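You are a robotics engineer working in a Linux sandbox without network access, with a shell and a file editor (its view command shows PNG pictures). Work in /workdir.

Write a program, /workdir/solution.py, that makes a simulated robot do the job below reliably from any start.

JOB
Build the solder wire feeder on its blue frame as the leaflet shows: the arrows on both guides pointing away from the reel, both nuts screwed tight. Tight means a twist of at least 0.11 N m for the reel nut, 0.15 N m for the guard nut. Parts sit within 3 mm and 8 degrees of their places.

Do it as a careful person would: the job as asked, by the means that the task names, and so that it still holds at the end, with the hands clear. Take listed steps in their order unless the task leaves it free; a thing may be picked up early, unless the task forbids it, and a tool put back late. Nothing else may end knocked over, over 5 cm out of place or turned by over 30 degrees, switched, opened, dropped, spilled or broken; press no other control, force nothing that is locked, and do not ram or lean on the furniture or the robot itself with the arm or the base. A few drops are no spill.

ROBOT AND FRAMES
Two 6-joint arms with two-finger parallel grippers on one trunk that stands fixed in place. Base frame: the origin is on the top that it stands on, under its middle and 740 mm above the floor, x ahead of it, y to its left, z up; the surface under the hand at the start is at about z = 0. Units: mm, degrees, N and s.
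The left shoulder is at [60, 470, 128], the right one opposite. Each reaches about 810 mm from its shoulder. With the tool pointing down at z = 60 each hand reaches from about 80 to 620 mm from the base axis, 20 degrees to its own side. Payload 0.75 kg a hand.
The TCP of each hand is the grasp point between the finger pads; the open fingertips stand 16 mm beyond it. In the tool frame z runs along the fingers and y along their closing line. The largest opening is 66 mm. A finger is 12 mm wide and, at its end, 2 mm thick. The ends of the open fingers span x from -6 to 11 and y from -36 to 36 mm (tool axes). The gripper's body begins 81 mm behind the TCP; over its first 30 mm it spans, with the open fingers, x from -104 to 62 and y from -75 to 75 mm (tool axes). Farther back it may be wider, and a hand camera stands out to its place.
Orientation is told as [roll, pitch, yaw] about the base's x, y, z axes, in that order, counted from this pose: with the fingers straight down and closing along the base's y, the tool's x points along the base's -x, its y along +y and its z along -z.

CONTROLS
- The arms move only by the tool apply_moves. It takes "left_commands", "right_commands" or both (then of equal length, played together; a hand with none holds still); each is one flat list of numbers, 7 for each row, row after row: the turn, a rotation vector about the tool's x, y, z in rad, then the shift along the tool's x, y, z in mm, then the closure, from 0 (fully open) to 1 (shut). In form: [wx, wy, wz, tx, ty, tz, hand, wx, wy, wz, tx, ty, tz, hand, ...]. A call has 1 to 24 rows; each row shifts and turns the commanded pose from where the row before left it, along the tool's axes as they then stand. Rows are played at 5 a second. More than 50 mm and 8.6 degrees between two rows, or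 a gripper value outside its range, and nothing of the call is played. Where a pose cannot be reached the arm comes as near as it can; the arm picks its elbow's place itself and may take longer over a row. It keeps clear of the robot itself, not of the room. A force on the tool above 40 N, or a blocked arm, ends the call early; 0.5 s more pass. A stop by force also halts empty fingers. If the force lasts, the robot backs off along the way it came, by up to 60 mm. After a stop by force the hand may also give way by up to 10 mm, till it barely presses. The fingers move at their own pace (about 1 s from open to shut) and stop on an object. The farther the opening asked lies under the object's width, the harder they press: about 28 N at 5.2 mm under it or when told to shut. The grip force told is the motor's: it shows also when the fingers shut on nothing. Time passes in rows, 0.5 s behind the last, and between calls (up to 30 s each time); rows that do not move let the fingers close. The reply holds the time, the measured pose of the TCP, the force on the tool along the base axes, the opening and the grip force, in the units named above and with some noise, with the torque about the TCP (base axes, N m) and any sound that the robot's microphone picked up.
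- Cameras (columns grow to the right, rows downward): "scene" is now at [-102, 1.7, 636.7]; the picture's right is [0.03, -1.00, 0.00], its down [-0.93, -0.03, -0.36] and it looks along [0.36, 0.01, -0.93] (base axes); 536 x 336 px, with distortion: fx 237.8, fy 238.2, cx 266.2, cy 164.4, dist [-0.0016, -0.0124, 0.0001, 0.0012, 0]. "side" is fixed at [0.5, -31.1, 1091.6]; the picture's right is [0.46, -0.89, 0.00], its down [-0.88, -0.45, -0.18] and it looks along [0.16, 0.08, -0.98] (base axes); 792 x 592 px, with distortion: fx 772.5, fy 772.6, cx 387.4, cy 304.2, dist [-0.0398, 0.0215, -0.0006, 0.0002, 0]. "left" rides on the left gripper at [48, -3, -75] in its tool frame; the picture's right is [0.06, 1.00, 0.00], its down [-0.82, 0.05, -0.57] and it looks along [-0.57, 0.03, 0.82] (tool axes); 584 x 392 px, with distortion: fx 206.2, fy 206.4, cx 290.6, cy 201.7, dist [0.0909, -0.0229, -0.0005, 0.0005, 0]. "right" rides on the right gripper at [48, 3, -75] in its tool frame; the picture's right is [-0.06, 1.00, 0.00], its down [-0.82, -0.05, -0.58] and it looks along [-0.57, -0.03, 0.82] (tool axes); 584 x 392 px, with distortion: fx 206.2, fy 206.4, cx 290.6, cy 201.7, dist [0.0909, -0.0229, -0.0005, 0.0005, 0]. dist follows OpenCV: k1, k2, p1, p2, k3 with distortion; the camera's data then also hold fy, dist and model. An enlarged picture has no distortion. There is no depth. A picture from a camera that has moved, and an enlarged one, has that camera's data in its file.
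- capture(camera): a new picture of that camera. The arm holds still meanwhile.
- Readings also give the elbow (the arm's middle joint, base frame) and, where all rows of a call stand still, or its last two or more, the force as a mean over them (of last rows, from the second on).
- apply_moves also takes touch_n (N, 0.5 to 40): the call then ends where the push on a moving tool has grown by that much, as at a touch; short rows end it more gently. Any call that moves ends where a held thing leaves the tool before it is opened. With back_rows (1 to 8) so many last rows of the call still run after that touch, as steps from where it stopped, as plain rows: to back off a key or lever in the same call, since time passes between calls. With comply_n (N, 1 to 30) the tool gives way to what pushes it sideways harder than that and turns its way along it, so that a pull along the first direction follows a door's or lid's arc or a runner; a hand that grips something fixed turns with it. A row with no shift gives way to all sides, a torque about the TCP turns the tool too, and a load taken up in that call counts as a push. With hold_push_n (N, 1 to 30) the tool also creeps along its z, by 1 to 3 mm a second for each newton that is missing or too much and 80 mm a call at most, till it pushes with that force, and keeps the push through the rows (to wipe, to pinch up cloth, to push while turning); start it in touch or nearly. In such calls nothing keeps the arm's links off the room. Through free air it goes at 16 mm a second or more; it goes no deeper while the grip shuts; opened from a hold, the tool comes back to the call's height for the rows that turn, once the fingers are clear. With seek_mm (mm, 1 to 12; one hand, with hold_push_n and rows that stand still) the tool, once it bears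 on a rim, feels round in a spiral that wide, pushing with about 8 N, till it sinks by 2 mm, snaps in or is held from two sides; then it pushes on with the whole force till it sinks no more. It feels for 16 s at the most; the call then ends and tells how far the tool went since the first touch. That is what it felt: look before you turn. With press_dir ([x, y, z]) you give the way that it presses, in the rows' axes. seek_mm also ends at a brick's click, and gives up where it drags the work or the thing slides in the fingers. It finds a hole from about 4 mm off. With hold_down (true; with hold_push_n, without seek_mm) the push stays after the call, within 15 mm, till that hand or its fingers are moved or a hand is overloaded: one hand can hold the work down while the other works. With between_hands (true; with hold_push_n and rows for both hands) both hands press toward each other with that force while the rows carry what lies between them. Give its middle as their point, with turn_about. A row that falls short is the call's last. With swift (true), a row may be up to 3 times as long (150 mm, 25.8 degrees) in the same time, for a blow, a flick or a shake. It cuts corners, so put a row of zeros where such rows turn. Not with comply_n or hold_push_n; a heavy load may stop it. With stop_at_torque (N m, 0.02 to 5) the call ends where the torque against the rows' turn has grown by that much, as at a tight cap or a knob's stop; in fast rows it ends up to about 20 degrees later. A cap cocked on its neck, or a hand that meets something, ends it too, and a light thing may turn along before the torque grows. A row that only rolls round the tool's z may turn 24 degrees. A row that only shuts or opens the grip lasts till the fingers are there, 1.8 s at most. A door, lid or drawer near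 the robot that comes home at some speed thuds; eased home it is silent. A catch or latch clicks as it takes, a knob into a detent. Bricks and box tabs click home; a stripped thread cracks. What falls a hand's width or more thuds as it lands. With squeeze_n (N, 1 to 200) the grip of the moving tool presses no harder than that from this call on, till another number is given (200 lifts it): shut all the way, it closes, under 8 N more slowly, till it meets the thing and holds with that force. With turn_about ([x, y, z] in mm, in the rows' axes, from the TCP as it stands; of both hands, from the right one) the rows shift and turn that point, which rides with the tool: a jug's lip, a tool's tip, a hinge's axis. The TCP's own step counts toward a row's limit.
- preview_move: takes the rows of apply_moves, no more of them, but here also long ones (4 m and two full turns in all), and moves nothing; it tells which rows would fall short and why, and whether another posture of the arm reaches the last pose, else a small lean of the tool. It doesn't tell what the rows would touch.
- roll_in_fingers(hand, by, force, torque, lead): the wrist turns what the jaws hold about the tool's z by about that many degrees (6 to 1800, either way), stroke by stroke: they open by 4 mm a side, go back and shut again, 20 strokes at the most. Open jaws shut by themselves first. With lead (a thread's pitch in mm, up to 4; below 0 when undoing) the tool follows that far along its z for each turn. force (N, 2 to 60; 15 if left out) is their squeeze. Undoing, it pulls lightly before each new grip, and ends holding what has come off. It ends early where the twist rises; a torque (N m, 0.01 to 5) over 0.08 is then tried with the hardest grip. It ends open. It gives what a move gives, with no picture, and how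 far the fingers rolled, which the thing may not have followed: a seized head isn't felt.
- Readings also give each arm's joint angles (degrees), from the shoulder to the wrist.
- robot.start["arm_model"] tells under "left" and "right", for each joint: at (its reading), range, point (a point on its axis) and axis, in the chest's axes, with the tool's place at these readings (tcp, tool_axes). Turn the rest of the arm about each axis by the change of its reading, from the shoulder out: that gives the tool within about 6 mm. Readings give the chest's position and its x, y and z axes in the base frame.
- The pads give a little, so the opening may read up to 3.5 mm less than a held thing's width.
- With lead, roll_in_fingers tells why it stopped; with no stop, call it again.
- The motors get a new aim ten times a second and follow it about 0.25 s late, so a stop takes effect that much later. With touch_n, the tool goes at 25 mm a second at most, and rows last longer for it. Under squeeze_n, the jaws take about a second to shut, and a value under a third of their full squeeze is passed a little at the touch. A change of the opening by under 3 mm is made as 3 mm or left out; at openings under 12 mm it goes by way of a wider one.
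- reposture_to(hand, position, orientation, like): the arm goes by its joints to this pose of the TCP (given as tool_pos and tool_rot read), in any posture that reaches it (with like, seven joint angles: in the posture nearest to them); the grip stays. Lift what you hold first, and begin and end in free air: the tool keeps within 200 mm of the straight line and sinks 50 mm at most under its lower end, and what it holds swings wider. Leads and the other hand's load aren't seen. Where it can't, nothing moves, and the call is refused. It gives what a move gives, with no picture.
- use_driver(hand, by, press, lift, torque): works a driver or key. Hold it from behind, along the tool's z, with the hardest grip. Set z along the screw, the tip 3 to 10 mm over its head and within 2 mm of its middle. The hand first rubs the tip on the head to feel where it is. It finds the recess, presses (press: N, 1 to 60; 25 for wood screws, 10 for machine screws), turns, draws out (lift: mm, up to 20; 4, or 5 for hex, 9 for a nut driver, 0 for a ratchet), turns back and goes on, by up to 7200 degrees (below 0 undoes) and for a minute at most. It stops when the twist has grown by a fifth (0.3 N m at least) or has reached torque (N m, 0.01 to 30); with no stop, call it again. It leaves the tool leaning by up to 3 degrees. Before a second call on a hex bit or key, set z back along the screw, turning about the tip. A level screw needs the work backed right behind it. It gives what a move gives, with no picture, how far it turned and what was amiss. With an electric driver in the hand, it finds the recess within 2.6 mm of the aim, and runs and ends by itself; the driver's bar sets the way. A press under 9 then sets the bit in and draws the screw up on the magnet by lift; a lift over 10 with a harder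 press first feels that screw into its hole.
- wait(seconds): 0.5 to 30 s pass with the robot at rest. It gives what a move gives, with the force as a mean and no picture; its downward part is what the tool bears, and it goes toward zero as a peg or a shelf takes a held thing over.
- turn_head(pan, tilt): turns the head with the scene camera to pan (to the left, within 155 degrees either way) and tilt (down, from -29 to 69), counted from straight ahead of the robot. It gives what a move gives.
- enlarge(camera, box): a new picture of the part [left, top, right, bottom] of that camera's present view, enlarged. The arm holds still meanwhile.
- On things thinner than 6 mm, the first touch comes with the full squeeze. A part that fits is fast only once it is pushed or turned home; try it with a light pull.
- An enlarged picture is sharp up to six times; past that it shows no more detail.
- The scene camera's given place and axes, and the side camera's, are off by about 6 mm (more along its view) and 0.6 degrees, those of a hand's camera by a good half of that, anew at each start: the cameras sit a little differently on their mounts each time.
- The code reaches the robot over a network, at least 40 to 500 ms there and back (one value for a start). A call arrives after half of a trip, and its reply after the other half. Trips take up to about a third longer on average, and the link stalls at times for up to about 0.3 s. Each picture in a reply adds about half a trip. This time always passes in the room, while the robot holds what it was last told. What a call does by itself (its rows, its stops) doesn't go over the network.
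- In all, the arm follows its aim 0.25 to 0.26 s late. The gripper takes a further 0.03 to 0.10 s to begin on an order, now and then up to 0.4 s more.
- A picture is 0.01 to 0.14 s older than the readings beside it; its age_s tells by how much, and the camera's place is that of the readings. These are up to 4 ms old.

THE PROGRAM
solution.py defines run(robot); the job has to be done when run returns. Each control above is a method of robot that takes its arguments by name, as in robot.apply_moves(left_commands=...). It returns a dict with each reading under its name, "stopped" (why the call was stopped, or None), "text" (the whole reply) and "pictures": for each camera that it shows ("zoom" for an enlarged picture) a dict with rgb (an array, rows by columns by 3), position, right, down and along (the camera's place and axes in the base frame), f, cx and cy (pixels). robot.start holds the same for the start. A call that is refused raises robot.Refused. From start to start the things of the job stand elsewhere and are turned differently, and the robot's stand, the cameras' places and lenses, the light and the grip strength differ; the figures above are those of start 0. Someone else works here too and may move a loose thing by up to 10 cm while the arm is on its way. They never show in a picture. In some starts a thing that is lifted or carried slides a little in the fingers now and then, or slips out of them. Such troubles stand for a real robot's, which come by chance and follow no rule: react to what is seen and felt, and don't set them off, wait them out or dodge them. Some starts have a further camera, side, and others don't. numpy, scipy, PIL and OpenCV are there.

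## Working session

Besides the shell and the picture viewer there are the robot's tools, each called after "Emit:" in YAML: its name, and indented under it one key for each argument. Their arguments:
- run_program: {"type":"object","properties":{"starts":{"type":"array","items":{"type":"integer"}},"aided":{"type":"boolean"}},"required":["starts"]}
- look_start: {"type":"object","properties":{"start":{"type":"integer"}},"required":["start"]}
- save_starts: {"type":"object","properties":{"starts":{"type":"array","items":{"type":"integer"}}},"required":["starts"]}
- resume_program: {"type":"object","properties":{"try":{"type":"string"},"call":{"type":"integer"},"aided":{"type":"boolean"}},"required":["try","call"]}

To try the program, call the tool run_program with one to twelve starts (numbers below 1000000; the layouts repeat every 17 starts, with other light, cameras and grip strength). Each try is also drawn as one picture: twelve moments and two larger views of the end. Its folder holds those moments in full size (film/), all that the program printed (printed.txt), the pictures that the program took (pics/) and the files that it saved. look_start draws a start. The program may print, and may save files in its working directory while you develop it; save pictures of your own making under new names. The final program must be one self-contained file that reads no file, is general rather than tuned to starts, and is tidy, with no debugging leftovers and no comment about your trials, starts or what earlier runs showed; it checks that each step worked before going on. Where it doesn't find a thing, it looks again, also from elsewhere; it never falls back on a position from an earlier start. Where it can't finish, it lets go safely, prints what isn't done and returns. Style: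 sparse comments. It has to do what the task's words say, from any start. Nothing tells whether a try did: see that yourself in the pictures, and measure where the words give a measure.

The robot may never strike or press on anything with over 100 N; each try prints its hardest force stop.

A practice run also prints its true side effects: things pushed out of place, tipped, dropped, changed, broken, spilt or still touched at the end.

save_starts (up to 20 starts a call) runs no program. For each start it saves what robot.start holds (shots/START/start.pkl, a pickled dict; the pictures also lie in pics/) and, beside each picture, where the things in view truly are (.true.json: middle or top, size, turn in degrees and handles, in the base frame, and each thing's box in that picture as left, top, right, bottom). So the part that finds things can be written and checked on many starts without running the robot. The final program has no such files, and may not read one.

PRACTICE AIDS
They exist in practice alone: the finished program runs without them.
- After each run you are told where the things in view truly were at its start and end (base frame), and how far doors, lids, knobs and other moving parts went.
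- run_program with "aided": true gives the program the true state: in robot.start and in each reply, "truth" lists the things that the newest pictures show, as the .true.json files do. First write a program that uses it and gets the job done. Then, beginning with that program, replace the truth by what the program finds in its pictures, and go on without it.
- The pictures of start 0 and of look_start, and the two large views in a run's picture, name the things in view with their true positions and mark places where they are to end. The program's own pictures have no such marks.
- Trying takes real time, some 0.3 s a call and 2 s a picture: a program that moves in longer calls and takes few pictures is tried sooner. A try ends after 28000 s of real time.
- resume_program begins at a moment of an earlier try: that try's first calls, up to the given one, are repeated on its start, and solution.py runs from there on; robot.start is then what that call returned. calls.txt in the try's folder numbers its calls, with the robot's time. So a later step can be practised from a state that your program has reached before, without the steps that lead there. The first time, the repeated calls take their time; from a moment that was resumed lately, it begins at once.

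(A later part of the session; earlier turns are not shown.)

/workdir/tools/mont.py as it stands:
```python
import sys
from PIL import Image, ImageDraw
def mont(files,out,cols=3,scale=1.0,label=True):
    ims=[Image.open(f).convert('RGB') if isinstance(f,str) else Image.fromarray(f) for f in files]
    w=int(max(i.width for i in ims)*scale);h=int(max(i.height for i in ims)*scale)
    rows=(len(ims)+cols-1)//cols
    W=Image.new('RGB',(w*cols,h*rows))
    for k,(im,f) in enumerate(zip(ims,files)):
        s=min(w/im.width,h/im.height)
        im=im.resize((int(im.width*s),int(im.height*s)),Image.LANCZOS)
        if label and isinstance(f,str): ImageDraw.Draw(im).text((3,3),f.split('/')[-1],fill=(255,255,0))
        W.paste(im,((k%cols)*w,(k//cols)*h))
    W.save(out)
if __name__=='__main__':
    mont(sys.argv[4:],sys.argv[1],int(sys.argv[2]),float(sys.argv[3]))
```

```bash
cd /workdir && cat src/a_geom.py src/b_shape.py src/c_view.py src/d_models.py src/d_parts.py
```

```text
"""Builds the solder wire feeder with two arms, guided by the head and hand cameras."""
import collections
import functools
import itertools

import cv2
import numpy as np
from scipy.optimize import least_squares
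from scipy.spatial import ConvexHull
from scipy.spatial.transform import Rotation


# ---------------------------------------------------------------- poses (4 x 4, mm and degrees)

def pose(p=(0, 0, 0), rot=None):
    T = np.eye(4)
    T[:3, 3] = p
    if rot is not None:
        T[:3, :3] = rot
    return T


def turn(x=0, y=0, z=0):
    return pose(rot=Rotation.from_euler("xyz", [x, y, z], degrees=True).as_matrix())


def shift(x=0, y=0, z=0):
    return pose((x, y, z))


def apply(T, X):
    return np.asarray(X, float) @ T[:3, :3].T + T[:3, 3]


def twist(T):
    return np.r_[T[:3, 3], np.degrees(Rotation.from_matrix(T[:3, :3]).as_rotvec())]


def untwist(d):
    return pose(d[:3], Rotation.from_rotvec(np.radians(d[3:])).as_matrix())


def yaw_of(T):
    return np.degrees(np.arctan2(T[1, 0] - T[0, 1], T[0, 0] + T[1, 1]))


def tilt_of(T):
    return np.degrees(np.arccos(np.clip(T[2, 2], -1, 1)))


def upright(T, z):
    return shift(*T[:2, 3], z) @ turn(z=yaw_of(T))


def wrap(a, period=360):
    return (a + period / 2) % period - period / 2


def norm(v):
    return np.linalg.norm(v, axis=-1)


inv = np.linalg.inv
DOWN = pose(rot=np.diag([-1.0, 1.0, -1.0]))


# ---------------------------------------------------------------- shapes made of convex solids

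def ring(x, y, z, r, n=24, phase=0):
    a = np.radians(phase + np.arange(n) * 360 / n)
    return np.c_[x + r * np.cos(a), y + r * np.sin(a), np.full(n, float(z))]


def lathe(x, y, profile, n=24, phase=0):
    return np.vstack([ring(x, y, z, r, n, phase) for r, z in profile])


def rect(x0, x1, y0, y1, z, corner=0.0):
    if not corner:
        return np.array([[x0, y0, z], [x1, y0, z], [x1, y1, z], [x0, y1, z]], float)
    centres = [(x1 - corner, y1 - corner), (x0 + corner, y1 - corner), (x0 + corner, y0 + corner), (x1 - corner, y0 + corner)]
    return np.vstack([ring(x, y, z, corner, 8, 90 * k)[:3] for k, (x, y) in enumerate(centres)])


def block(x0, x1, y0, y1, z0, z1, bevel=0.0, corner=0.0):
    if not bevel:
        return np.vstack([rect(x0, x1, y0, y1, z, corner) for z in (z0, z1)])
    inner = [rect(x0 + bevel, x1 - bevel, y0 + bevel, y1 - bevel, z, corner / 2) for z in (z0, z1)]
    return np.vstack(inner + [rect(x0, x1, y0, y1, z, corner) for z in (z0 + bevel, z1 - bevel)])


def rod(x0, x1, y, z, r0, r1):
    return lathe(-z, y, [(r0, x0), (r1, x1)], 12)[:, [2, 1, 0]] * [1, 1, -1]


class Shape:
    """Solids give outlines and hide things; marks are closed lines on them, bores lie just under a top.

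    Each comes with a weight that tells how well its edges show in a picture.
    """

    def __init__(self, solids, marks=(), bores=()):
        self.first_bore = sum(len(v) for v, _ in [*solids, *marks])
        marks = [*marks, *bores]
        groups = [v for v, _ in solids] + [v for v, _ in marks]
        ends = np.cumsum([len(v) for v in groups])
        index = [np.arange(e - len(v), e) for e, v in zip(ends, groups)]
        self.points = np.vstack(groups)
        self.solids = [(i, w) for i, (_, w) in zip(index, solids)]
        self.marks = [(i, w) for i, (_, w) in zip(index[len(solids):], marks)]
        self.planes = [np.unique(ConvexHull(v).equations.round(4), axis=0) for v, _ in solids]
        self.balls = [(v.mean(0), norm(v - v.mean(0)).max()) for v, _ in solids]

    def solid(self, k):
        return self.points[self.solids[k][0]]

    def skin(self):
        """Points along the edges between each solid's corners, some 6 mm apart."""
        points = []
        for k in range(len(self.solids)):
            corners = self.solid(k)
            pairs = corners[ConvexHull(corners).simplices[:, [0, 1, 1, 2, 2, 0]].reshape(-1, 2)]
            points += [np.linspace(a, b, int(norm(a - b) / 6) + 2) for a, b in pairs]
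        points = np.vstack(points)
        return points[np.unique(np.round(points / 4), axis=0, return_index=True)[1]]

    def distance(self, X):
        """How near the nearest of the points X comes, at least."""
        return min((X @ planes[:, :3].T + planes[:, 3]).max(1).min() for planes in self.planes) if len(X) else np.inf

    def hides(self, eye, X, margin=-0.05, skip=None):
        """Which of the points X are out of sight from eye (both in the shape's own frame)."""
        hidden = np.zeros(len(X), bool)
        ray = X - eye
        unit = ray / norm(ray)[:, None]
        for k, (planes, (centre, radius)) in enumerate(zip(self.planes, self.balls)):
            near = ~hidden & (norm(np.cross(unit, centre - eye)) < radius + 2 * abs(margin))
            if skip is not None:
                near &= skip != k
            if not near.any():
                continue
            height = planes[:, :3] @ eye + planes[:, 3] - margin
            rate = ray[near] @ planes[:, :3].T
            t = -height / np.where(np.abs(rate) < 1e-9, 1e-9, rate)
            enter = np.where(rate < 0, t, 0).max(1)
            leave = np.where(rate >= 0, t, 1).min(1)
            hidden[np.flatnonzero(near)[enter < leave]] = True
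        return hidden

    def edges(self, view, T):
        """Vertex pairs of the outlines and marks, with their weights and solids (-1 for marks)."""
        cam = apply(inv(view.pose) @ T, self.points)
        out = []
        for k, (index, weight) in enumerate(self.solids):
            if weight and cam[index, 2].min() > 3:
                flat = (cam[index, :2] / cam[index, 2:]).astype(np.float32)
                loop = index[cv2.convexHull(flat, returnPoints=False).ravel()]
                out.append(np.c_[loop, np.roll(loop, -1), np.tile([weight, k], (len(loop), 1))])
        for index, weight in self.marks:
            if cam[index, 2].min() > 3:
                out.append(np.c_[index, np.roll(index, -1), np.tile([weight, -1], (len(index), 1))])
        return np.vstack(out) if out else np.zeros((0, 4))


# ---------------------------------------------------------------- pictures and edge fitting

class View:
    """A picture with its lens, and its camera's pose as the robot reads it."""

    def __init__(self, picture):
        self.rgb = np.asarray(picture["rgb"], np.float32)
        self.smooth = cv2.GaussianBlur(self.rgb, (0, 0), 0.7)
        axes = np.array([picture["right"], picture["down"], picture["along"]], float).T
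        self.pose = pose(picture["position"], Rotation.from_matrix(axes).as_matrix())
        self.f = np.array([picture["f"], picture.get("fy", picture["f"])], float)
        self.centre = np.array([picture["cx"], picture["cy"]], float)
        self.dist = np.array(picture.get("dist", np.zeros(5)), float)
        self.size = np.array(self.rgb.shape[1::-1])

    def pixels(self, X):
        cam = apply(inv(self.pose), X)
        x, y = np.moveaxis(np.clip(cam[..., :2] / np.maximum(cam[..., 2:], 1e-3), -1.75, 1.75), -1, 0)
        k1, k2, p1, p2, k3 = self.dist
        r2 = x * x + y * y
        held = np.minimum(r2, 3.0)
        gain = 1 + held * (k1 + held * (k2 + held * k3))
        bent = [x * gain + 2 * p1 * x * y + p2 * (r2 + 2 * x * x), y * gain + p1 * (r2 + 2 * y * y) + 2 * p2 * x * y]
        return np.stack(bent, -1) * self.f + self.centre

    def rays(self, uv):
        lens = np.array([[self.f[0], 0, self.centre[0]], [0, self.f[1], self.centre[1]], [0, 0, 1]])
        flat = cv2.undistortPoints(np.array(uv, float).reshape(-1, 1, 2), lens, self.dist).reshape(-1, 2)
        return np.c_[flat, np.ones(len(flat))] @ self.pose[:3, :3].T

    def on_plane(self, uv, z, T=np.eye(4)):
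        """Where pixels meet the plane at height z of the frame T, in that frame."""
        eye, rays = apply(inv(T), self.pose[:3, 3]), self.rays(uv) @ T[:3, :3]
        return eye + rays * ((z - eye[2]) / np.minimum(rays[:, 2], -1e-3))[:, None]

    def inside(self, uv, margin=0):
        return np.all((uv >= margin) & (uv <= self.size - 1 - margin), axis=-1)

    def sample(self, image, uv):
        uv = uv.astype(np.float32)
        return cv2.remap(image, uv[..., 0], uv[..., 1], cv2.INTER_LINEAR, borderMode=cv2.BORDER_REPLICATE)


class Trace:
    """Points on a shape's visible edges in one view, and the picture's edges across each of them."""

    def __init__(self, shape, T, view, others=(), spacing=4.0):
        self.view = view
        edges = shape.edges(view, T)
        i, j = edges[:, 0].astype(int), edges[:, 1].astype(int)
        world = apply(T, shape.points)
        depth = apply(inv(view.pose), world)[:, 2]
        span = norm(world[i] - world[j]) * view.f[0] / np.minimum(depth[i], depth[j]).clip(40)
        span = np.where(span < 30, norm(view.pixels(world[i]) - view.pixels(world[j])), span)
        total = np.r_[0, np.cumsum(span)]
        at = np.arange(spacing / 2, total[-1], spacing)
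        e = np.searchsorted(total, at, side="right") - 1
        t = (at - total[e]) / span[e]
        X = world[i[e]] * (1 - t[:, None]) + world[j[e]] * t[:, None]
        keep = view.inside(view.pixels(X), 3)
        eye = view.pose[:3, 3]
        raised = apply(inv(T), X) + np.outer(i[e] >= shape.first_bore, [0, 0, 1.5])
        keep[keep] = ~shape.hides(apply(inv(T), eye), raised[keep], skip=edges[e[keep], 3])
        for other, To, margin in others:
            keep[keep] = ~other.hides(apply(inv(To), eye), apply(inv(To), X[keep]), margin)
        e, X = e[keep], X[keep]
        self.i, self.j, self.t = i[e], j[e], t[keep]
        self.weight, self.solid = edges[e, 2], edges[e, 3].astype(int)
        self.local = apply(inv(T), X)
        self.uv = view.pixels(X)
        way = world[self.j] - world[self.i]
        along = view.pixels(X + 0.1 * way / norm(way)[:, None]) - self.uv
        self.along = along / norm(along)[:, None].clip(1e-9)
        self.normal = self.along[:, ::-1] * [1, -1]
        self.px_per_mm = view.f[0] / norm(X - eye)

    def search(self, reach, key=None):
        """Offsets and strengths of the edges within reach pixels; key is the thing's colour map."""
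        steps = np.arange(-int(reach) - 3, int(reach) + 4, dtype=float)
        line = self.uv[:, None] + self.normal[:, None] * steps[:, None]
        strips = [self.view.sample(self.view.smooth, line + self.along[:, None] * d) for d in (-1.5, 0, 1.5)]
        colour = np.mean(strips, axis=0)
        slope = norm(colour[:, 2:] - colour[:, :-2])
        left, mid, right = slope[:, :-2], slope[:, 1:-1], slope[:, 2:]
        peak = (mid >= left) & (mid > right) & self.view.inside(line[:, 2:-2], 1)
        self.offsets = steps[2:-2] + 0.5 * (left - right) / np.minimum(left - 2 * mid + right, -1e-6) * peak
        contrast = mid / (12 + 0.12 * colour[:, 2:-2].max(-1))
        self.strength = peak * contrast ** 2 / (1 + contrast ** 2)
        if key is not None:
            inner = self.view.sample(key, line)
            drop = (inner[:, :-4] - inner[:, 4:]).clip(0, 1)
            self.strength *= np.where(self.solid[:, None] >= 0, 0.3 + 0.7 * np.sqrt(drop), 1)

    def match(self, T, sigma):
        """Distance of each point to its likeliest edge (px) and how well that edge fits, from 0 to 1."""
        moved = ((self.view.pixels(apply(T, self.local)) - self.uv) * self.normal).sum(1)
        gap = self.offsets - moved[:, None]
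        merit = self.strength * np.exp(-0.5 * (gap / np.reshape(sigma, (-1, 1))) ** 2)
        best = merit.argmax(1)
        rows = np.arange(len(best))
        return gap[rows, best], merit[rows, best]

    def jacobian(self, T, axes):
        """Pixels across the edge for each mm and degree that the thing moves along and about axes."""
        X = apply(T, self.local)
        here = self.view.pixels(X)
        grad = np.stack([((self.view.pixels(X + 0.01 * a) - here) * self.normal).sum(1) * 100 for a in axes[:3, :3].T], 1)
        return np.c_[grad, np.radians(np.cross(apply(inv(axes), X), grad))]


class Fit:
    """Moves a shape from the pose prior until its edges lie on those of the pictures.

    spread is the prior's uncertainty (3 x mm, 3 x degrees) along and about axes. score tells how well the
    edges fit, from 0 to 1, and weakest the same for those that fix its x or its y.
    """

    def __init__(self, shape, views, prior, spread, axes=None, others=(), reach=(3, 1.2, 0.5), key=None, start=None):
        axes = prior if axes is None else axes
        stiffness = np.diag(1 / np.square(np.asarray(spread, float)))
        T = prior if start is None else start
        self.pose, self.score, self.weakest, self.count, self.spread = T, 0.0, 0.0, 0, np.asarray(spread, float)
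        for mm in reach:
            traces = [t for t in (Trace(shape, T, v, others) for v in views) if len(t.uv) > 3]
            if not traces:
                return
            for t in traces:
                t.reach = float(np.clip(mm * np.median(t.px_per_mm), 2.0, 40))
                t.search(t.reach * 1.5, key(t.view) if key else None)
            for narrow in (0.8, 0.6, 0.45, 0.35, 0.35):
                H = stiffness.copy()
                g = -stiffness @ twist(inv(axes) @ T @ inv(prior) @ axes)
                for t in traces:
                    gap, merit = t.match(T, max(t.reach * narrow, 0.8))
                    J = t.jacobian(T, axes)
                    w = 0.25 * merit * t.weight / (0.3 ** 2 + (0.12 * t.px_per_mm) ** 2 + (0.1 * t.reach) ** 2)
                    H += J.T @ (J * w[:, None])
                    g += J.T @ (w * gap)
                T = axes @ untwist(np.linalg.solve(H, g)) @ inv(axes) @ T
        merit = np.concatenate([t.match(T, np.hypot(0.7, 0.2 * t.px_per_mm))[1] for t in traces])
        weight = np.concatenate([t.weight for t in traces])
        self.pose, self.traces, self.count = T, traces, len(weight)
        self.score = float(merit @ weight / weight.sum())
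        telling = np.vstack([t.jacobian(T, T)[:, :2] / t.px_per_mm[:, None] for t in traces]) ** 2 * weight[:, None]
        self.weakest = float((merit @ telling / (telling.sum(0) + 5)).min())
        self.spread = np.sqrt(np.diag(inv(H)))



def best_of(fits):
    return max(fits, key=lambda fit: fit.score)


def hidden_by(view, others):
    """Which pixels of a picture the given shapes cover."""
    width, height = view.size
    uv = np.stack(np.meshgrid(np.arange(1.5, width, 4), np.arange(1.5, height, 4)), -1)
    eye = view.pose[:3, 3]
    X = eye + 600 * view.rays(uv)
    hidden = np.any([shape.hides(apply(inv(T), eye), apply(inv(T), X), margin) for shape, T, margin in others], axis=0)
    return cv2.resize(hidden.reshape(uv.shape[:2]).astype(np.uint8), (int(width), int(height)), interpolation=cv2.INTER_NEAREST)


# ---------------------------------------------------------------- the frame and its parts

PLATE_Z = 31.7


def pin(x, y, z0, z1, r, chamfer, rise):
    return lathe(x, y, [(r, z0), (r, z1 - rise), (r - chamfer, z1)])


def puck(r, z0, z1, bevel):
    return lathe(0, 0, [(r - bevel, z0), (r, z0 + bevel), (r, z1 - bevel), (r - bevel, z1)], 32)


def frame_shape():
    solids = [block(-102, 102, -58, 58, -5, 0, 1.5), pin(34, -11.4, 0, 10, 11, 0.7, 0.7),
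              pin(34, -45, 0, 30, 7, 0.7, 0.7), pin(64, -45, 0, 30, 7, 0.7, 0.7), pin(-66, 22, 0, 45.7, 5, 0.8, 1.2),
              lathe(34, -11.4, [(4.62, 10), (4.62, 23), (3.04, 25.5)], 6)]
    marks = [(ring(34, -11.4, 25.5, 3.04, 6), 0.5)]
    pins = [(x, y, 0, 11, 2.5, 0.95, 1.4) for x, y in ((76, -7), (76, 10), (-8, -7), (-8, 11))]
    pins += [(74, 38, 0, 16, 3, 1.15, 1.7), (-4, 38, 0, 19, 4, 1.15, 1.7), (64, -45, 30, 43, 3, 1.15, 1.7),
             (34, -45, 30, 56, 3, 1, 1), (-66, 22, 45.7, 59.3, 4, 1, 1)]
    for x, y, z0, z1, r, chamfer, rise in pins:
        solids.append(pin(x, y, z0, z1, r, chamfer, rise))
        marks += [(ring(x, y, z1, r - chamfer), 0.5), (ring(x, y, z1 - rise, r + 0.02), 0.4)]
    for x, y in itertools.product((-92, 92), (-48, 48)):
        marks += [(ring(x, y, 0.7, 3.1), 1), (ring(x, y, 1.1, 1.4), 0.5)]
    return Shape([(s, 1) for s in solids], marks)


def guide_shape(*fittings):
    arrow = np.array([[-4, -5, 28.02], [5, 0, 28.02], [-4, 5, 28.02]])
    return Shape([(block(-8, 8, -15, 15, 0, 28, 0.8, 2.6), 1), *fittings],
                 [(arrow, 2), (rect(-8, 8, -15, 15, 27.2, 2.6), 0.5)])


def nut_shape(r, z0, z1, collar, bore):
    return Shape([(puck(r, z0, z1, 0.1), 1), (lathe(0, 0, [(collar, 0), (collar, z0)]), 1)],
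                 [(ring(0, 0, z1, r - 0.1, 32), 0.5)], [(ring(0, 0, z1 - 0.45, bore), 1)])


FRAME = frame_shape()
LEVER = Shape([(block(-52, 52, -9, 9, 0, 11.3, 1, 2), 1), (block(-14, 6, -31.5, -8, 0, 10, 1, 2), 1),
               (pin(-4, -23.2, 10, 26, 3.45, 1.1, 1.8), 1), (apply(turn(z=90), rod(9, 17, -17, 6, 2.5, 2.5)), 0.3)],
              [(ring(-4, -23.2, 26, 2.35), 0.5), (rect(-52, 52, -9, 9, 10.3, 2), 0.5)],
              [(ring(-42, 0, 10.1, 4.25), 2), (ring(36, 0, 10.1, 3.4), 2)])
PINCH_ROLLER = Shape([(puck(13, 0, 16, 1), 1)],
                     [(ring(0, 0, 16, 7.5), 1), (ring(0, 0, 16, 4.75), 0.5), (ring(0, 0, 15, 13, 32), 0.3)],
                     [(ring(0, 0, 15, 3.75), 1)])
DRIVE_ROLLER = Shape([(puck(12.95, 0, 16, 0.25), 1)],
                     [(ring(0, 0, 16, 6.35, 6), 1), (ring(0, 0, 16, 12.7, 32), 0.3), (ring(0, 0, 7.7, 12.95, 32), 0.3)],
                     [(ring(0, 0, 14.8, 4.95, 6), 1)])
INLET = guide_shape((rod(8, 18, 0, 18, 1.8, 0.9), 0.3), (rod(-10, -8, 0, 18, 4.8, 4.8), 0.5))
OUTLET = guide_shape((rod(-17.5, -8, 0, 18, 0.7, 1.2), 0.3), (rod(8, 14, 0, 18, 5, 5), 0.5),
                     (rod(14, 24, 0, 18, 2.5, 2.5), 0.5))
GUARD = Shape([(block(-38, 38, -9, 9, 0, 14, 0.9, 2), 1), (block(-38, 38, 9, 76, 0, 3), 1)],
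              [(ring(-4, 0, 14, 4.25), 0.5), (ring(26, 0, 14, 4.25), 0.5), (rect(-38, 38, -9, 9, 13.1, 2), 0.5)],
              [(ring(-4, 0, 13, 3.35), 2), (ring(26, 0, 13, 3.35), 2)])
CORK = Shape([(puck(21, 0, 11, 1.3), 0.7)], [(ring(0, 0, 9.7, 21, 32), 1), (ring(0, 0, 1.3, 21, 32), 1)],
             [(ring(0, 0, 9.5, 5.3), 1)])
REEL = Shape([(puck(27, 32.6, 36, 0.65), 1), (puck(27, 0, 3.4, 0.65), 1), (lathe(0, 0, [(23.7, 3.4), (23.7, 32.6)], 32), 1)],
             [(ring(0, 0, 36, 6.6), 0.5)], [(ring(0, 0, 34.7, 5.3), 1)])
GUARD_NUT = nut_shape(12.7, 7, 19, 7.1, 3.35)
REEL_NUT = nut_shape(16.7, 6, 20, 10, 4.45)


# ---------------------------------------------------------------- the gripper, in its tool frame

TIP = 16.0


def finger_pair(points, gap):
    return [(np.asarray(points, float) + [0, gap / 2, 0]) * [1, side, 1] for side in (-1, 1)]


@functools.lru_cache(None)
def fingers(gap):
    sections = [rect(-2.5, 8.5, 0, 2, TIP), rect(-27, 26, 3, 24, -45), rect(-22, 22, 3, 24, -72)]
    return Shape([(f, 0) for f in finger_pair(np.vstack(sections), gap)])


def finger_outline(gap):
    lines = [[(11.63, 11.29, -4), (8.38, 1.41, 15.02)], [(6.5, 0.26, 16.97), (-0.58, 0.05, 16.2)],
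             [(-3.03, 0.27, 13.52), (-15.33, 3.74, -20)]]
    return Shape([], [(f, 1) for line in lines for f in finger_pair(line, gap)])


WRIST = Shape([(block(-36, 36, -78, 78, -115, -75), 0), (block(-106, 0, -28, 28, -150, -81), 0),
               (block(0, 70, -18, 18, -105, -62), 0), (block(-50, 50, -50, 50, -250, -110), 0)])
MAST = Shape([(lathe(0, 0, [(52, 0), (52, 40), (35, 90)], 12), 0), (np.vstack([ring(0, 0, 60, 28, 8), ring(-100, 0, 620, 28, 8)]), 0)])
LEAFLET = Shape([(np.vstack([rect(0, 10, -215, 215, 0), rect(140, 200, -215, 215, 270)]), 0)])


# ---------------------------------------------------------------- what to know of each thing

class Kind:
    """A thing to find. period: the turn after which it looks alike (0 round, 180 but for its arrow)."""

    def __init__(self, name, shape, key, period=0, patches=None, base=0.0):
        self.name, self.shape, self.key, self.period, self.base = name, shape, key, period, base
        self.patches = patches or [shape.solid(0)]
        body = np.vstack(self.patches)
        low, high = body.min(0), body.max(0)
        self.middle = np.r_[(low + high)[:2] / 2, 0]
        self.size = norm(body[:, :2] - self.middle[:2]).max()
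        self.blob = 0.2 * np.sqrt(np.prod((high - low)[:2])) + 2
        self.face = high[2]
        self.height = shape.points[:, 2].max()
        self.turns = [turn(z=a) for a in {0: range(0, 360, 15), 60: range(0, 360, 60)}.get(period, [0])]

    def spread(self, across, up, tilt, yaw):
        return [across, across, up, tilt, tilt, yaw if self.period else 0.01]

    def alike(self, T, near):
        """The pose that looks the same as T and is turned most nearly like near."""
        off = yaw_of(inv(T) @ near)
        return T @ turn(z={0: off, 60: off - wrap(off, 60)}.get(self.period, 0))

    def arrow(self, view, T):
        """How clearly a guide's arrow points along its x: 0.2 at best, below 0 if it points the other way."""
        if self.period != 180:
            return 0.0
        spots = np.array([[-2.7, -2.7, 28], [-2.7, 2.7, 28], [2.7, -2.7, 28], [2.7, 2.7, 28]])
        light = np.log(view.sample(view.smooth, view.pixels(apply(T, spots))[None])[0].max(-1) + 10)
        return float(np.clip(0.5 * (light[2:].mean() - light[:2].mean()), -0.2, 0.2))

    def fitted(self, seat, entry, grasps, spare=(), torque=0.0):
        """Its seat on the frame, how far above that it meets its pin, and the grasps to fit it or only to move it."""
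        self.seat, self.entry, self.torque, self.grasps = shift(*seat), entry, torque, grasps
        leaning = [g._replace(tool=g.tool @ shift(z=TIP - 3) @ turn(y=lean) @ shift(z=1.5 - TIP), cost=g.cost + 6)
                   for g in (*grasps, *spare) for lean in (-22, 22)]
        self.all_grasps = [*grasps, *spare, *leaning]
        return self


Grasp = collections.namedtuple("Grasp", "tool width cost")


def pinch(width, x, y, tips, yaws=(0,), cost=0.0, inset=2.5):
    """Grasps with the middle of the fingertips at x, y and tips in the part's frame."""
    return [Grasp(shift(x, y, tips + TIP) @ turn(z=yaw) @ DOWN @ shift(-inset), width, cost) for yaw in yaws]


BOTH_WAYS, CROSSWISE = (0, 180), (90, 270)
GUIDE_GRASPS = pinch(30, 0, 0, 13, BOTH_WAYS), [g for y in (-11, 11) for g in pinch(16, 0, y, 21, CROSSWISE, 8)]
BASE = Kind("frame", FRAME, lambda t: t.tinted(-118, 22, 0.25), 360, base=PLATE_Z)
PARTS = [
    Kind("pinch lever", LEVER, lambda t: t.tinted(76, 13, 0.4), 360, [LEVER.solid(0), LEVER.solid(1)])
    .fitted((38, 38, 0), 19, pinch(18, -26, 0, 4, BOTH_WAYS) + pinch(20, -4, -21.5, 4, CROSSWISE, 2),
            pinch(18, -43, 0, 4, BOTH_WAYS, 8) + pinch(18, 33, 0, 4, BOTH_WAYS, 4)),
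    Kind("pinch roller", PINCH_ROLLER, lambda t: t.tinted(4, 20, 0.4))
    .fitted((34, 14.8, 10), 16, pinch(26, 0, 0, 5, inset=2)),
    Kind("drive roller", DRIVE_ROLLER, lambda t: t.tinted(77, 12, 0.4) * (0.6 + 0.4 * band(t.chroma, 0, 1.2, 0.2)), 60)
    .fitted((34, -11.4, 10), 15.5, pinch(26, 0, 0, 5, (0, 20, 40), inset=2)),
    Kind("inlet guide", INLET, lambda t: t.bright(), 180, [rect(-8, 8, -15, 15, 28)])
    .fitted((-8, 2, 0), 11, *GUIDE_GRASPS),
    Kind("outlet guide", OUTLET, lambda t: t.tinted(158, 25, 0.45), 180)
    .fitted((76, 1.5, 0), 11, *GUIDE_GRASPS),
    Kind("roller guard", GUARD, lambda t: np.maximum(t.tinted(45, 22, 0.2, 1.0), 0.6 * t.bright()), 360,
         [rect(-38, 38, -9, 9, 14), GUARD.solid(1)])
    .fitted((38, -45, 30), 26, pinch(18, 4, 0, 6.5, BOTH_WAYS), [g for x in (-25, 25) for g in pinch(18, x, 0, 6.5, BOTH_WAYS, 5)]),
    Kind("guard nut", GUARD_NUT, lambda t: t.tinted(82, 12, 0.5) * (0.6 + 0.4 * band(t.chroma, 1.15, 9, 0.2)))
    .fitted((34, -45, 44), 12, pinch(25.4, 0, 0, 8, inset=0), torque=0.15),
    Kind("cork brake disc", CORK, lambda t: t.tinted(59, 12, 0.3, 0.9), 0, [ring(0, 0, 11, 21)])
    .fitted((-66, 22, 0), 59.3, pinch(42, 0, 0, 3.5, inset=2)),
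    Kind("wire reel", REEL, lambda t: t.tinted(42, 16, 0.6))
    .fitted((-66, 22, 11), 48.3, pinch(54, 0, 0, 22, inset=2)),
    Kind("reel nut", REEL_NUT, lambda t: t.dark())
    .fitted((-66, 22, 47), 12.3, pinch(33.4, 0, 0, 7.5, inset=0), torque=0.11),
]
```

```bash
cd /workdir && cat src/e_find.py tools/devhooks.py tools/lg.sh tools/dev.py; W=150 tools/lg.sh 015_start5 'guard nut' 'settle' | tail -80
```

```text
# ---------------------------------------------------------------- finding things

def band(x, low, high, soft):
    return np.clip(np.minimum(x - low, high - x) / soft + 0.5, 0, 1)


class Tones:
    """Hue, chroma and local brightness of a picture, balanced on the grey bench."""

    def __init__(self, view, hidden=None):
        self.view = view
        self.clear = np.ones(view.rgb.shape[:2], np.float32) if hidden is None else 1 - hidden.astype(np.float32)
        log = np.log(view.smooth + 10)
        light = log.mean(-1)
        tint = log - light[..., None]
        grey = (norm(tint) < 0.25) & (light > np.log(60)) & (self.clear > 0)
        if grey.sum() < 100:
            grey[:] = True
        log = log - np.median(tint[grey], axis=0)
        red, yellow = log[..., 0] - log[..., 1], log[..., 1] - log[..., 2]
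        self.hue, self.chroma = np.degrees(np.arctan2(yellow, red)), np.hypot(red, yellow)
        bench = np.median(light[grey])
        filled = np.where((self.clear > 0) & (self.chroma < 0.3) & (light > bench - 0.5), light, bench)
        window = int(np.clip(55 * view.f[0] / view.pose[2, 3], 10, 120)) * 2 + 1
        self.light = light - cv2.medianBlur((filled * 45).astype(np.uint8), window) / np.float32(45)

    def tinted(self, hue, width, low, high=9):
        return band(wrap(self.hue - hue), -width, width, 8) * band(self.chroma, low, high, 0.4 * low)

    def dark(self):
        return band(self.light, -9, -0.5, 0.3) * band(self.chroma, -1, 0.3, 0.1)

    def bright(self):
        return band(self.light, 0.12, 9, 0.16) * band(self.chroma, -1, 0.25, 0.1)


def flatten(view, image, z, centre, half, cell):
    """The picture laid on the level plane at z: a square map with x along its columns and y along its rows."""
    steps = np.arange(-half, half + 1) * cell
    x, y = np.meshgrid(centre[0] + steps, centre[1] + steps)
    uv = view.pixels(np.stack([x, y, np.full_like(x, z)], -1))
    return view.sample(image.astype(np.float32), uv) * view.inside(uv)


def stencil(kind, T, eye, z, half, cell):
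    """The outline of the coloured patches, as flatten would show it, and a rim round it."""
    inner = np.zeros((2 * half + 1,) * 2, np.uint8)
    for patch in kind.patches:
        X = apply(T, patch)
        flat = (eye + (X - eye) * ((z - eye[2]) / (X[:, 2:] - eye[2])) - apply(T, kind.middle))[:, :2] / cell + half
        cv2.fillConvexPoly(inner, cv2.convexHull((flat * 16).astype(np.int32)), 1, shift=4)
    rim = cv2.dilate(inner, np.ones((3, 3), np.uint8), iterations=int(6 / cell)) - inner
    return inner.astype(np.float32), rim.astype(np.float32)


def search(kind, tones, centre, radius, others=(), allowed=lambda p: True):
    """The thing's likely poses within radius of centre, as (quality, pose), the best first."""
    view, cell = tones.view, 1.5 if kind.size < 100 else 3.0
    z, eye = kind.base + kind.face, view.pose[:3, 3]
    half, play = int((kind.size + 12) / cell) + 6, int((0.5 * kind.size + 8) / cell)
    whole = int(radius / cell) + half + play
    clear = flatten(view, tones.clear, z, centre, whole, cell)
    key = flatten(view, kind.key(tones), z, centre, whole, cell) * clear
    sigma = kind.blob / cell
    blobs = cv2.GaussianBlur(key, (0, 0), sigma) - cv2.GaussianBlur(key, (0, 0), 2 * sigma)
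    peaks = np.argwhere((blobs >= cv2.dilate(blobs, np.ones((int(2 * sigma) + 3,) * 2))) & (blobs > 0.05))
    peaks = [p for p in peaks if norm(p - whole) * cell < radius and allowed(centre[:2] + (p[::-1] - whole) * cell)]
    matches = []
    for row, col in sorted(peaks, key=lambda p: -blobs[tuple(p)])[:16]:
        window = np.s_[row - half - play:row + half + play + 1, col - half - play:col + half + play + 1]
        middle = shift(*(centre[:2] + (np.array([col, row]) - whole) * cell), kind.base)
        tries = []
        for yaw in range(0, kind.period, 6 if kind.size > 30 else 12) if kind.period > 60 else [0]:
            T = middle @ turn(z=yaw) @ shift(*-kind.middle)
            inner, rim = (cv2.matchTemplate(key[window], m, cv2.TM_CCORR)
                          / np.maximum(cv2.matchTemplate(clear[window], m, cv2.TM_CCORR), 0.6 * m.sum())
                          for m in stencil(kind, T, eye, z, half, cell))
            _, match, _, at = cv2.minMaxLoc(inner - rim)
            tries.append((match, shift(*(np.array(at) - play) * cell) @ T))
        matches += [t for k, t in enumerate(tries) if t[0] >= max(tries[k - 1][0], tries[(k + 1) % len(tries)][0], 0.15)]

    def rated(match, T):
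        T = shift(z=kind.base - T[2, 3]) @ T
        fit = Fit(kind.shape, [view], T, kind.spread(8, 5, 1, 12), others=others, reach=(4, 2, 1))
        return (fit.score + 0.4 * match + kind.arrow(view, fit.pose)) * (fit.count > 20), fit.pose, match

    turns = {60: [0, 15, 30, 45], 180: [0, 180]}.get(kind.period, [0])
    found = [rated(m, T @ turn(z=yaw)) for m, T in sorted(matches, key=lambda m: -m[0])[:10] for yaw in turns]
    for _, T, match in sorted(found, key=lambda f: -f[0])[:2]:
        found += [rated(match, T @ shift(*step)) for step in ring(0, 0, 0, 4, 6)]
    return [f[:2] for f in sorted(found, key=lambda f: -f[0])]


def find_leaflet(view):
    """The pose of the leaflet's lower edge: where a wide stretch of fine print begins."""
    grey = np.log(view.smooth.mean(-1) + 10)
    lines = cv2.morphologyEx(grey, cv2.MORPH_BLACKHAT, np.ones((7, 7), np.uint8)) > 0.12
    half, cell, centre = 110, 4.0, np.array([450.0, 0.0])
    busy = flatten(view, cv2.GaussianBlur(cv2.dilate(lines.astype(np.float32), np.ones((5, 5))), (0, 0), 2), 0, centre, half, cell)
    best = (0, None)
    for yaw in range(-24, 25, 2):
        turned = cv2.warpAffine(busy, cv2.getRotationMatrix2D((half, half), yaw, 1), busy.shape)
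        across = cv2.blur(turned, (1, 105))
        edge = np.roll(cv2.blur(across, (3, 1)), -1, 1) - np.roll(cv2.blur(across, (9, 1)), 5, 1)
        deep = np.roll(cv2.blur(across, (31, 1)), -15, 1)
        _, merit, _, at = cv2.minMaxLoc((edge * deep)[:, 40:-40])
        if merit > best[0]:
            best = (merit, shift(*centre) @ turn(z=yaw) @ shift((at[0] + 40 - half) * cell, (at[1] - half) * cell))
    return best


_STATE = dict(n=0, t=0.0, pic=0, file=None)
def LOG(*a):
    if _STATE['file'] is None:
        _STATE['file'] = open('log.txt', 'w'); np.set_printoptions(suppress=True, linewidth=250)
    print(f"[{_STATE['n']:3d} {_STATE['t']:4.0f}]", *a, file=_STATE['file'], flush=True)
def SHOW(tag, views, items, arm=None, kind=None):
    import pickle
    _STATE['pic'] += 1
    out = []
    for view in views:
        im = view.rgb.astype(np.uint8).copy()
        for shape, T, others in items:
            t = Trace(shape, T, view, others, spacing=5.0)
            for (u, v), s in zip(t.uv, t.solid):
                cv2.circle(im, (int(u * 16), int(v * 16)), 10, (0, 255, 0) if s >= 0 else (255, 0, 255), -1, cv2.LINE_AA, 4)
        out.append(im)
    out = [cv2.resize(o, out[0].shape[1::-1]) for o in out]
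    cv2.imwrite(f"v{_STATE['n']:03d}_{tag}.jpg", np.hstack(out)[..., ::-1])
    with open('fits.pkl', 'ab') as f:
        pickle.dump(dict(n=_STATE['n'], tag=tag, poses=[v.pose for v in views], f=[v.f[0] for v in views], tool=getattr(views[0], 'tool', None), T=[i[1] for i in items], gap=arm and arm.gap, hand=arm and arm.hand, kind=kind and kind.name), f)
class TAP:
    def __init__(s, robot): s._r = robot; s.start = robot.start; s.Refused = robot.Refused
    def __getattr__(s, name):
        def call(**k):
            _STATE['n'] += 1
            r = getattr(s._r, name)(**k); _STATE['t'] = r.get('time_s', _STATE['t'])
            if 'left_finger_gap' in r: _STATE['gap'] = (r['left_finger_gap'], r['right_finger_gap'])
            return r
        return call
#!/bin/bash
# lg.sh run [from-pattern] [grep -v pattern]
sed -n "/${2:-=====}/,\$p" /workdir/runs/$1/log.txt | grep -Ev "${3:-settle}" | sed 's/ sd \[[^]]*\]//; s/  */ /g; s/\[ /[/g; s/ \]/]/g; s/-0\.\([] ]\)/0\1/g; s/\.\([] ]\)/\1/g; s/ moved//; s/ n[0-9]* / /; s/ arrow 0.00//' | cut -c1-${W:-170}
import sys,json,pickle,glob,os,time
sys.path.insert(0,'/workdir/tools')
for _f in sorted(glob.glob('/workdir/src/*.py')):
    exec(compile(open(_f).read(),_f,'exec'))
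from PIL import Image
from mont import mont
np.set_printoptions(precision=2,suppress=True,linewidth=170)
def loadpic(path):
    path=path.replace('.png','')
    d=json.load(open(path+'.json')); d['rgb']=np.array(Image.open(path+'.png').convert('RGB')); return d
def loadview(path):
    v=View(loadpic(path)); v.name=path; return v
def draw(view,items,scale=2,crop=None):
    im=cv2.resize(view.rgb.astype(np.uint8),None,fx=scale,fy=scale,interpolation=cv2.INTER_CUBIC)
    for it in items:
        shape,T=it[:2]; oth=it[2] if len(it)>2 else ()
        t=Trace(shape,T,view,oth,spacing=3.0)
        for (u,v),s in zip(t.uv,t.solid):
            cv2.circle(im,(int(((u+.5)*scale-.5)*16),int(((v+.5)*scale-.5)*16)),12,(0,255,0) if s>=0 else (255,0,255),-1,cv2.LINE_AA,4)
    if crop is not None: im=im[int(crop[1]*scale):int(crop[3]*scale),int(crop[0]*scale):int(crop[2]*scale)]
    return im
import importlib.util as _iu
class _PM: pass
pm={k:v for k,v in globals().items() if not k.startswith('__')}
exec(open('/workdir/tools/pmodels.py').read(),pm)
def mount_of(hand):
    s=1 if hand=='left' else -1
    R=np.array([[.06*s,.998,0],[-.817,.049*s,-.575],[-.574,.035*s,.818]]).T
    return pose((48,-3*s,-75),Rotation.from_matrix(R).as_matrix())
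def bundle(model,P,free,groups,sched=(2,1.2,.8,.6,.5,.5),psig=3.0,verbose=True):
    """groups: dicts views,T,others,(spread,axes,prior)"""
    P=dict(P);P0=dict(P);nf=len(free)
    pts=lambda P: np.vstack([v for grp in model(P) for v,_ in grp])
    for mm in sched:
        sh=Shape(*model(P)); V0=sh.points
        dV=np.array([(pts({**P,k:P[k]+.01})-V0)/.01 for k in free]) if nf else np.zeros((0,)+V0.shape)
        for g in groups:
            g['tr']=[t for t in (Trace(sh,g['T'],v,g.get('others',())) for v in g['views']) if len(t.uv)>3]
            for t in g['tr']:
                t.reach=float(np.clip(mm*np.median(t.px_per_mm),2,40)); t.search(t.reach*1.5)
                t.dl=dV[:,t.i]*(1-t.t[:,None])+dV[:,t.j]*t.t[:,None]
        for narrow in (.7,.5,.35):
            n=nf+6*len(groups);H=np.zeros((n,n));b=np.zeros(n)
            H[:nf,:nf]=np.eye(nf)/psig**2; b[:nf]=[(P0[k]-P[k])/psig**2 for k in free]
            for gi,g in enumerate(groups):
                ix=np.r_[np.arange(nf),nf+6*gi+np.arange(6)]
                g.setdefault('prior',g['T'].copy()); A=g['prior']
                S=1/np.square(np.array(g.get('spread',[20,20,20,10,10,10.])))
                H[ix[nf:],ix[nf:]]+=S; b[ix[nf:]]-=S*twist(inv(A)@g['T'])
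                for t in g['tr']:
                    gap,merit=t.match(g['T'],max(t.reach*narrow,.8))
                    Jp=t.jacobian(g['T'],g['T'])
                    J=np.c_[np.einsum('knc,nc->nk',t.dl,Jp[:,:3]),Jp]
                    w=.25*merit*t.weight/(.3**2+(.12*t.px_per_mm)**2)
                    H[np.ix_(ix,ix)]+=J.T@(J*w[:,None]); b[ix]+=J.T@(w*gap)
            d=np.linalg.solve(H,b)
            for k,x in zip(free,d): P[k]+=x
            for gi,g in enumerate(groups):
                g['T']=g['T']@untwist(d[nf+6*gi:nf+6*gi+6])
                for t in g['tr']: t.local=t.local+np.einsum('k,knc->nc',d[:nf],t.dl)
    sd=np.sqrt(np.diag(np.linalg.inv(H)))
    if verbose: print(' '.join(f'{k}={P[k]:.2f}({s:.2f})' for k,s in zip(free,sd)))
    return P
def truth_of(S):
    out={}
    for f in glob.glob(f'/workdir/shots/{S%17}/pics/000_*.true.json'):
        for t in json.load(open(f))['things']:
            o={'pinch lever':(0,-7.5),'inlet guide':(4,0),'outlet guide':(3,0),'roller guard':(0,33.5)}.get(t['name'],(0,0))
            out[t['name']]=shift(*t['centre'][:2],31.7 if t['name']=='feeder frame' else 0)@turn(z=t['yaw'])@shift(-o[0],-o[1],0)
    return out
def LOG(*a): print(*a)
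def SHOW(*a): pass
def fits_of(run):
    out=[]
    with open(f'/workdir/runs/{run}/fits.pkl','rb') as f:
        while True:
            try: out.append(pickle.load(f))
            except EOFError: return out
def pics_of(run):
    """call number -> picture file"""
    calls=[l.split() for l in open(f'/workdir/runs/{run}/calls.txt')]
    ns=[int(c[0]) for c in calls if c[-1] in ('capture','enlarge')]
    fs=[f for f in sorted(glob.glob(f'/workdir/runs/{run}/pics/*.png'),key=lambda f:int(os.path.basename(f).split('_')[0])) if not os.path.basename(f).startswith('000')]
    assert len(ns)==len(fs),(len(ns),len(fs))
    return dict(zip(ns,fs))
def views_of(run,rec,P=None):
    P=P or pics_of(run); ns=[n for n in P if n<=rec['n']][-len(rec['poses']):]
    vs=[loadview(P[n]) for n in ns]
    for v,T in zip(vs,rec['poses']): v.read=v.pose; v.pose=T; v.tool=rec['tool']
    return vs
[306 330] refine 0.65 [0.1 0.3 0.8 0 0 0.3] z -0.2 arrow 0.20
[309 332] refine 0.67 [0.3 0 0 0 0 0] z -0.2 arrow 0.20
[311 334] down [0.1 0.9 0.5 -0.2 -0.3 -0.2] F [-0.2 0.3 1.2] z 28.3
[312 335] gripped gap 29.3 of 30, [0 1.4 2.6]
[314 336] held 0.76 [0.2 0.3 -2.6 -0.1 0.1 -0.3] gap 29.3
[317 339] held 0.75 [0.2 0.1 1.9 -0.4 0.3 -0.1] gap 29.3
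[318 339] frame 0.57/0.45 [0.3 -0.3 0.2 0.1 -0.1 0.1]
[320 342] held 0.73 [-0.2 -0.1 0.3 0.3 0 0] gap 29.3
[321 342] frame 0.53/0.42 [-0.1 0 0 -0.2 -0.1 0]
[327 348] in [0.1 1.1 2.7 0.2 0 0.2] F [-1.6 0.9 1]
[328 348] held 0.72 [0 0 0.1 0 0 0] gap 29.3
[329 350] STOP stopped in row 2 (left hand): the force on the tool changed by as much as was asked; the commanded pose now li
[329 350] down [0.1 1 0.1 -0.1 0.2 0] F [-0.8 -0.3 1]
[330 350] held 0.71 [0 0 0 0 0 0] gap 29.3
[331 350] frame 0.54/0.47 [0.1 -0.1 0.1 0 0 0]
[331 350] seat [0 1.1 0.1 -0.1 0.1 0]
[335 352] frame 0.56/0.45 [-0.3 0.3 0.2 -0.1 0 -0.1]
[335 352] check outlet guide 0.64 [-0.2 0.4 0.7 0.4 0.2 -0.1] arrow 0.20
[335 352] ===== roller guard
[338 358] plan right g0 cost 21.3 q6 [-58, 123] to [251 -27]
[340 363] spot [(1.04, array([4., 3., -2]))]
[342 364] refine 0.70 [0.3 0.1 0.9 -0.3 0.3 0.1] z -1.1
[345 367] refine 0.70 [0.1 0.1 0 -0.1 -0.1 0] z -1.1
[347 369] down [-0.1 0.3 0 0.1 -0.2 -0.1] F [0.8 -0.2 2] z 21.4
[348 370] gripped gap 17.4 of 18, [1.2 1.7 5.7]
[350 371] held 0.63 [-1.1 0.1 -0.9 -0.1 -0.5 0.3] gap 17.4
[354 379] held 0.54 [-0.6 0.3 0.4 0 0.5 -0.5] gap 17.4
[356 383] STOP stopped in row 6 (right hand): the force on the tool changed by as much as was asked; the commanded pose now l
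[356 383] put down [-1.1 0.6 2.2 0.5 0.3 0.2] [0.6 1.9 2.2]
[361 389] plan left g0 cost 13.6 q6 [8, 120] 
[363 394] spot [(1.15, array([-2., -2., -2]))]
[365 396] refine 0.79 [-0.3 0 1 -0.2 0.3 -0.2] z -0.9
[367 397] refine 0.75 [0.1 0 0.4 0 0 0] z -0.5
[372 402] down [1.3 -0.2 0.5 -0.1 -0.2 0.2] F [1.3 -2.6 1] z 21.6
[373 403] gripped gap 17.4 of 18, [-0.6 3.5 0.5]
[375 404] held 0.70 [-1.4 0.2 -0.1 0.1 -0.4 0] gap 17.4
[378 409] held 0.70 [0 0.1 0.1 0 -0.1 -0.1] gap 17.4
[379 409] frame 0.67/0.57 [0.3 0.2 0.8 -0.2 -0.1 0.4]
[381 410] held 0.67 [0 0 0 0 0 0] gap 17.4
[382 410] frame 0.69/0.56 [0 -0.1 -0.2 -0.2 0 0]
[384 413] in [-0.2 -0.3 18.2 -0.1 0.1 0] F [0.1 0.1 1.5]
[385 413] held 0.68 [0 0 0 0 0 0] gap 17.4
[386 415] down [-0.5 0.2 -0.7 -0.2 0.2 0.1] F [-1.6 1.8 12.9]
[387 415] held 0.66 [-0.1 0.1 -0.1 0.1 0.1 -0.2] gap 17.4
[388 415] frame 0.63/0.54 [-0.1 0 -0.1 0.3 -0.3 -0.5]
[388 415] seat [0.3 0.7 -0.4 -0.6 0.6 0.8]
[392 418] frame 0.71/0.51 [-0.5 0 0 0 0.4 0.2]
[392 418] check roller guard 0.71 [0 -0.1 0.3 -0.9 0.7 0.3]
[392 418] ===== guard nut
[395 424] plan right g0 cost 19.3 q6 [-46, -72] to [260 -20]
[397 428] spot [(1.04, array([3., 4., -3]))]
[399 429] refine 0.60 [-0.7 0.9 1.8 -0.1 0.2 0] z -1.7
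[401 430] refine 0.54 [-0.1 -0.2 0.2 0 0.1 0] z -1.5
[403 432] down [-0.7 1 -0.2 -0.1 0.1 -0.1] F [0.6 0.2 1.4] z 22.7
[404 433] down [-0.5 0.8 0.2 0 0.1 -0.1] F [1.3 1.7 2] z 22.3
[405 434] gripped gap 24.7 of 25.4, [-1.6 -1.2 3.9]
[407 435] held 0.58 [-1.2 0 -1 -0.2 0 0] gap 24.7
[410 439] held 0.56 [0 0 0 0 -0.1 0] gap 24.7
[412 442] STOP stopped in row 7 (right hand): the force on the tool changed by as much as was asked; the commanded pose now l
[412 442] put down [0.1 -1.3 -1 -0.3 -0.1 -0.1] [0.5 2.5 1.5]
[417 449] plan left g0 cost 9.6 q6 [37, 61] 
[419 453] spot [(1.09, array([0., -5., -3]))]
[421 455] refine 0.66 [-0.5 0.7 1.2 0 0.1 0] z -1.8
[423 456] refine 0.60 [0.2 0 0.7 0 0.1 0] z -1.1
[425 458] down [0.3 0 -0.1 -0.1 0 -0.2] F [1.3 -0.5 1.6] z 23.0
[426 460] gripped gap 24.2 of 25.4, [0.9 -2.2 4.1]
[428 460] held 0.63 [-1.4 0.4 -1.4 -0.1 -0.2 0] gap 24.2
[431 464] held 0.70 [0 0 0 -0.1 0 0] gap 24.2
[432 464] frame 0.76/0.71 [-0.2 0.1 0.6 -0.1 -0.6 -0.1]
[434 465] held 0.70 [0 0 -0.1 0 0 0] gap 24.2
[435 465] frame 0.75/0.64 [0.6 0.4 -0.3 -0.2 0.3 0]
[438 469] in [1.1 -0.4 5.1 0.1 0 -0.1] F [1.5 -0.4 8.4]
[439 469] held 0.70 [0 0 -0.1 -0.1 0.6 0] gap 24.2
[440 470] down [1.1 -0.5 5 -0.6 -0.1 0.2] F [-1.6 4.6 18.2]
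[441 470] held 0.69 [0.1 0 -0.3 -0.4 0.8 0] gap 24.2
[442 470] frame 0.74/0.67 [-0.4 -0.4 0.2 0 0.1 -0.1]
[442 470] seat [0.8 0.1 5.1 -0.1 0.7 0.3]
[444 470] sweep [-152 158] -62
[445 474] stroke -62 157 Tz 0.05 F [-1.1 5.5 14] gap 24.1
[448 478] refine 0.07 [0.2 1 -0.4 0 0 0] z 79.3
```

```bash
cd /workdir && ls runs/015_start5 | tail -30; cat runs/015_start5/printed.txt | tail -30; tail -25 runs/015_start5/calls.txt; ls runs/015_start5/film
```

```text
v363_spot.jpg
v365_refine.jpg
v367_refine.jpg
v375_held.jpg
v378_held.jpg
v379_frame.jpg
v381_held.jpg
v382_frame.jpg
v385_held.jpg
v387_held.jpg
v388_frame.jpg
v392_check.jpg
v392_frame.jpg
v397_spot.jpg
v399_refine.jpg
v401_refine.jpg
v407_held.jpg
v410_held.jpg
v419_spot.jpg
v421_refine.jpg
v423_refine.jpg
v428_held.jpg
v431_held.jpg
v432_frame.jpg
v434_held.jpg
v435_frame.jpg
v439_held.jpg
v441_held.jpg
v442_frame.jpg
v448_refine.jpg
Not done: the guard nut is not where it was
424 457.6 s apply_moves
425 458.4 s apply_moves
426 459.6 s apply_moves
427 460.4 s apply_moves
428 460.5 s enlarge
429 462.7 s apply_moves
430 463.5 s apply_moves
431 463.6 s enlarge
432 463.8 s capture
433 464.7 s apply_moves
434 464.9 s enlarge
435 465.1 s capture
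436 466.0 s apply_moves
437 466.8 s apply_moves
438 468.6 s apply_moves
439 468.7 s enlarge
440 470.0 s apply_moves
441 470.1 s enlarge
442 470.3 s capture
443 470.5 s preview_move
444 470.6 s preview_move
445 474.1 s apply_moves
446 475.0 s apply_moves
447 478.4 s apply_moves
448 478.5 s enlarge
00_0s.png
01_30s.png
02_58s.png
03_78s.png
04_100s.png
05_128s.png
06_170s.png
07_212s.png
08_265s.png
09_318s.png
10_398s.png
11_479s.png
```

```bash
cd /workdir && python3 tools/mont.py /tmp/m.png 2 0.8 runs/015_start5/v441_held.jpg runs/015_start5/v448_refine.jpg runs/015_start5/film/11_479s.png runs/015_start5/film/10_398s.png; python3 - <<'E'
import glob
print(sorted(glob.glob('/workdir/runs/015_start5/*'))[:12])
E
```

```text
['/workdir/runs/015_start5/calls.txt', '/workdir/runs/015_start5/film', '/workdir/runs/015_start5/film.png', '/workdir/runs/015_start5/fits.pkl', '/workdir/runs/015_start5/log.txt', '/workdir/runs/015_start5/pics', '/workdir/runs/015_start5/printed.txt', '/workdir/runs/015_start5/solution.py', '/workdir/runs/015_start5/v015_survey.jpg', '/workdir/runs/015_start5/v019_frame.jpg', '/workdir/runs/015_start5/v022_frame.jpg', '/workdir/runs/015_start5/v025_frame.jpg']
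```

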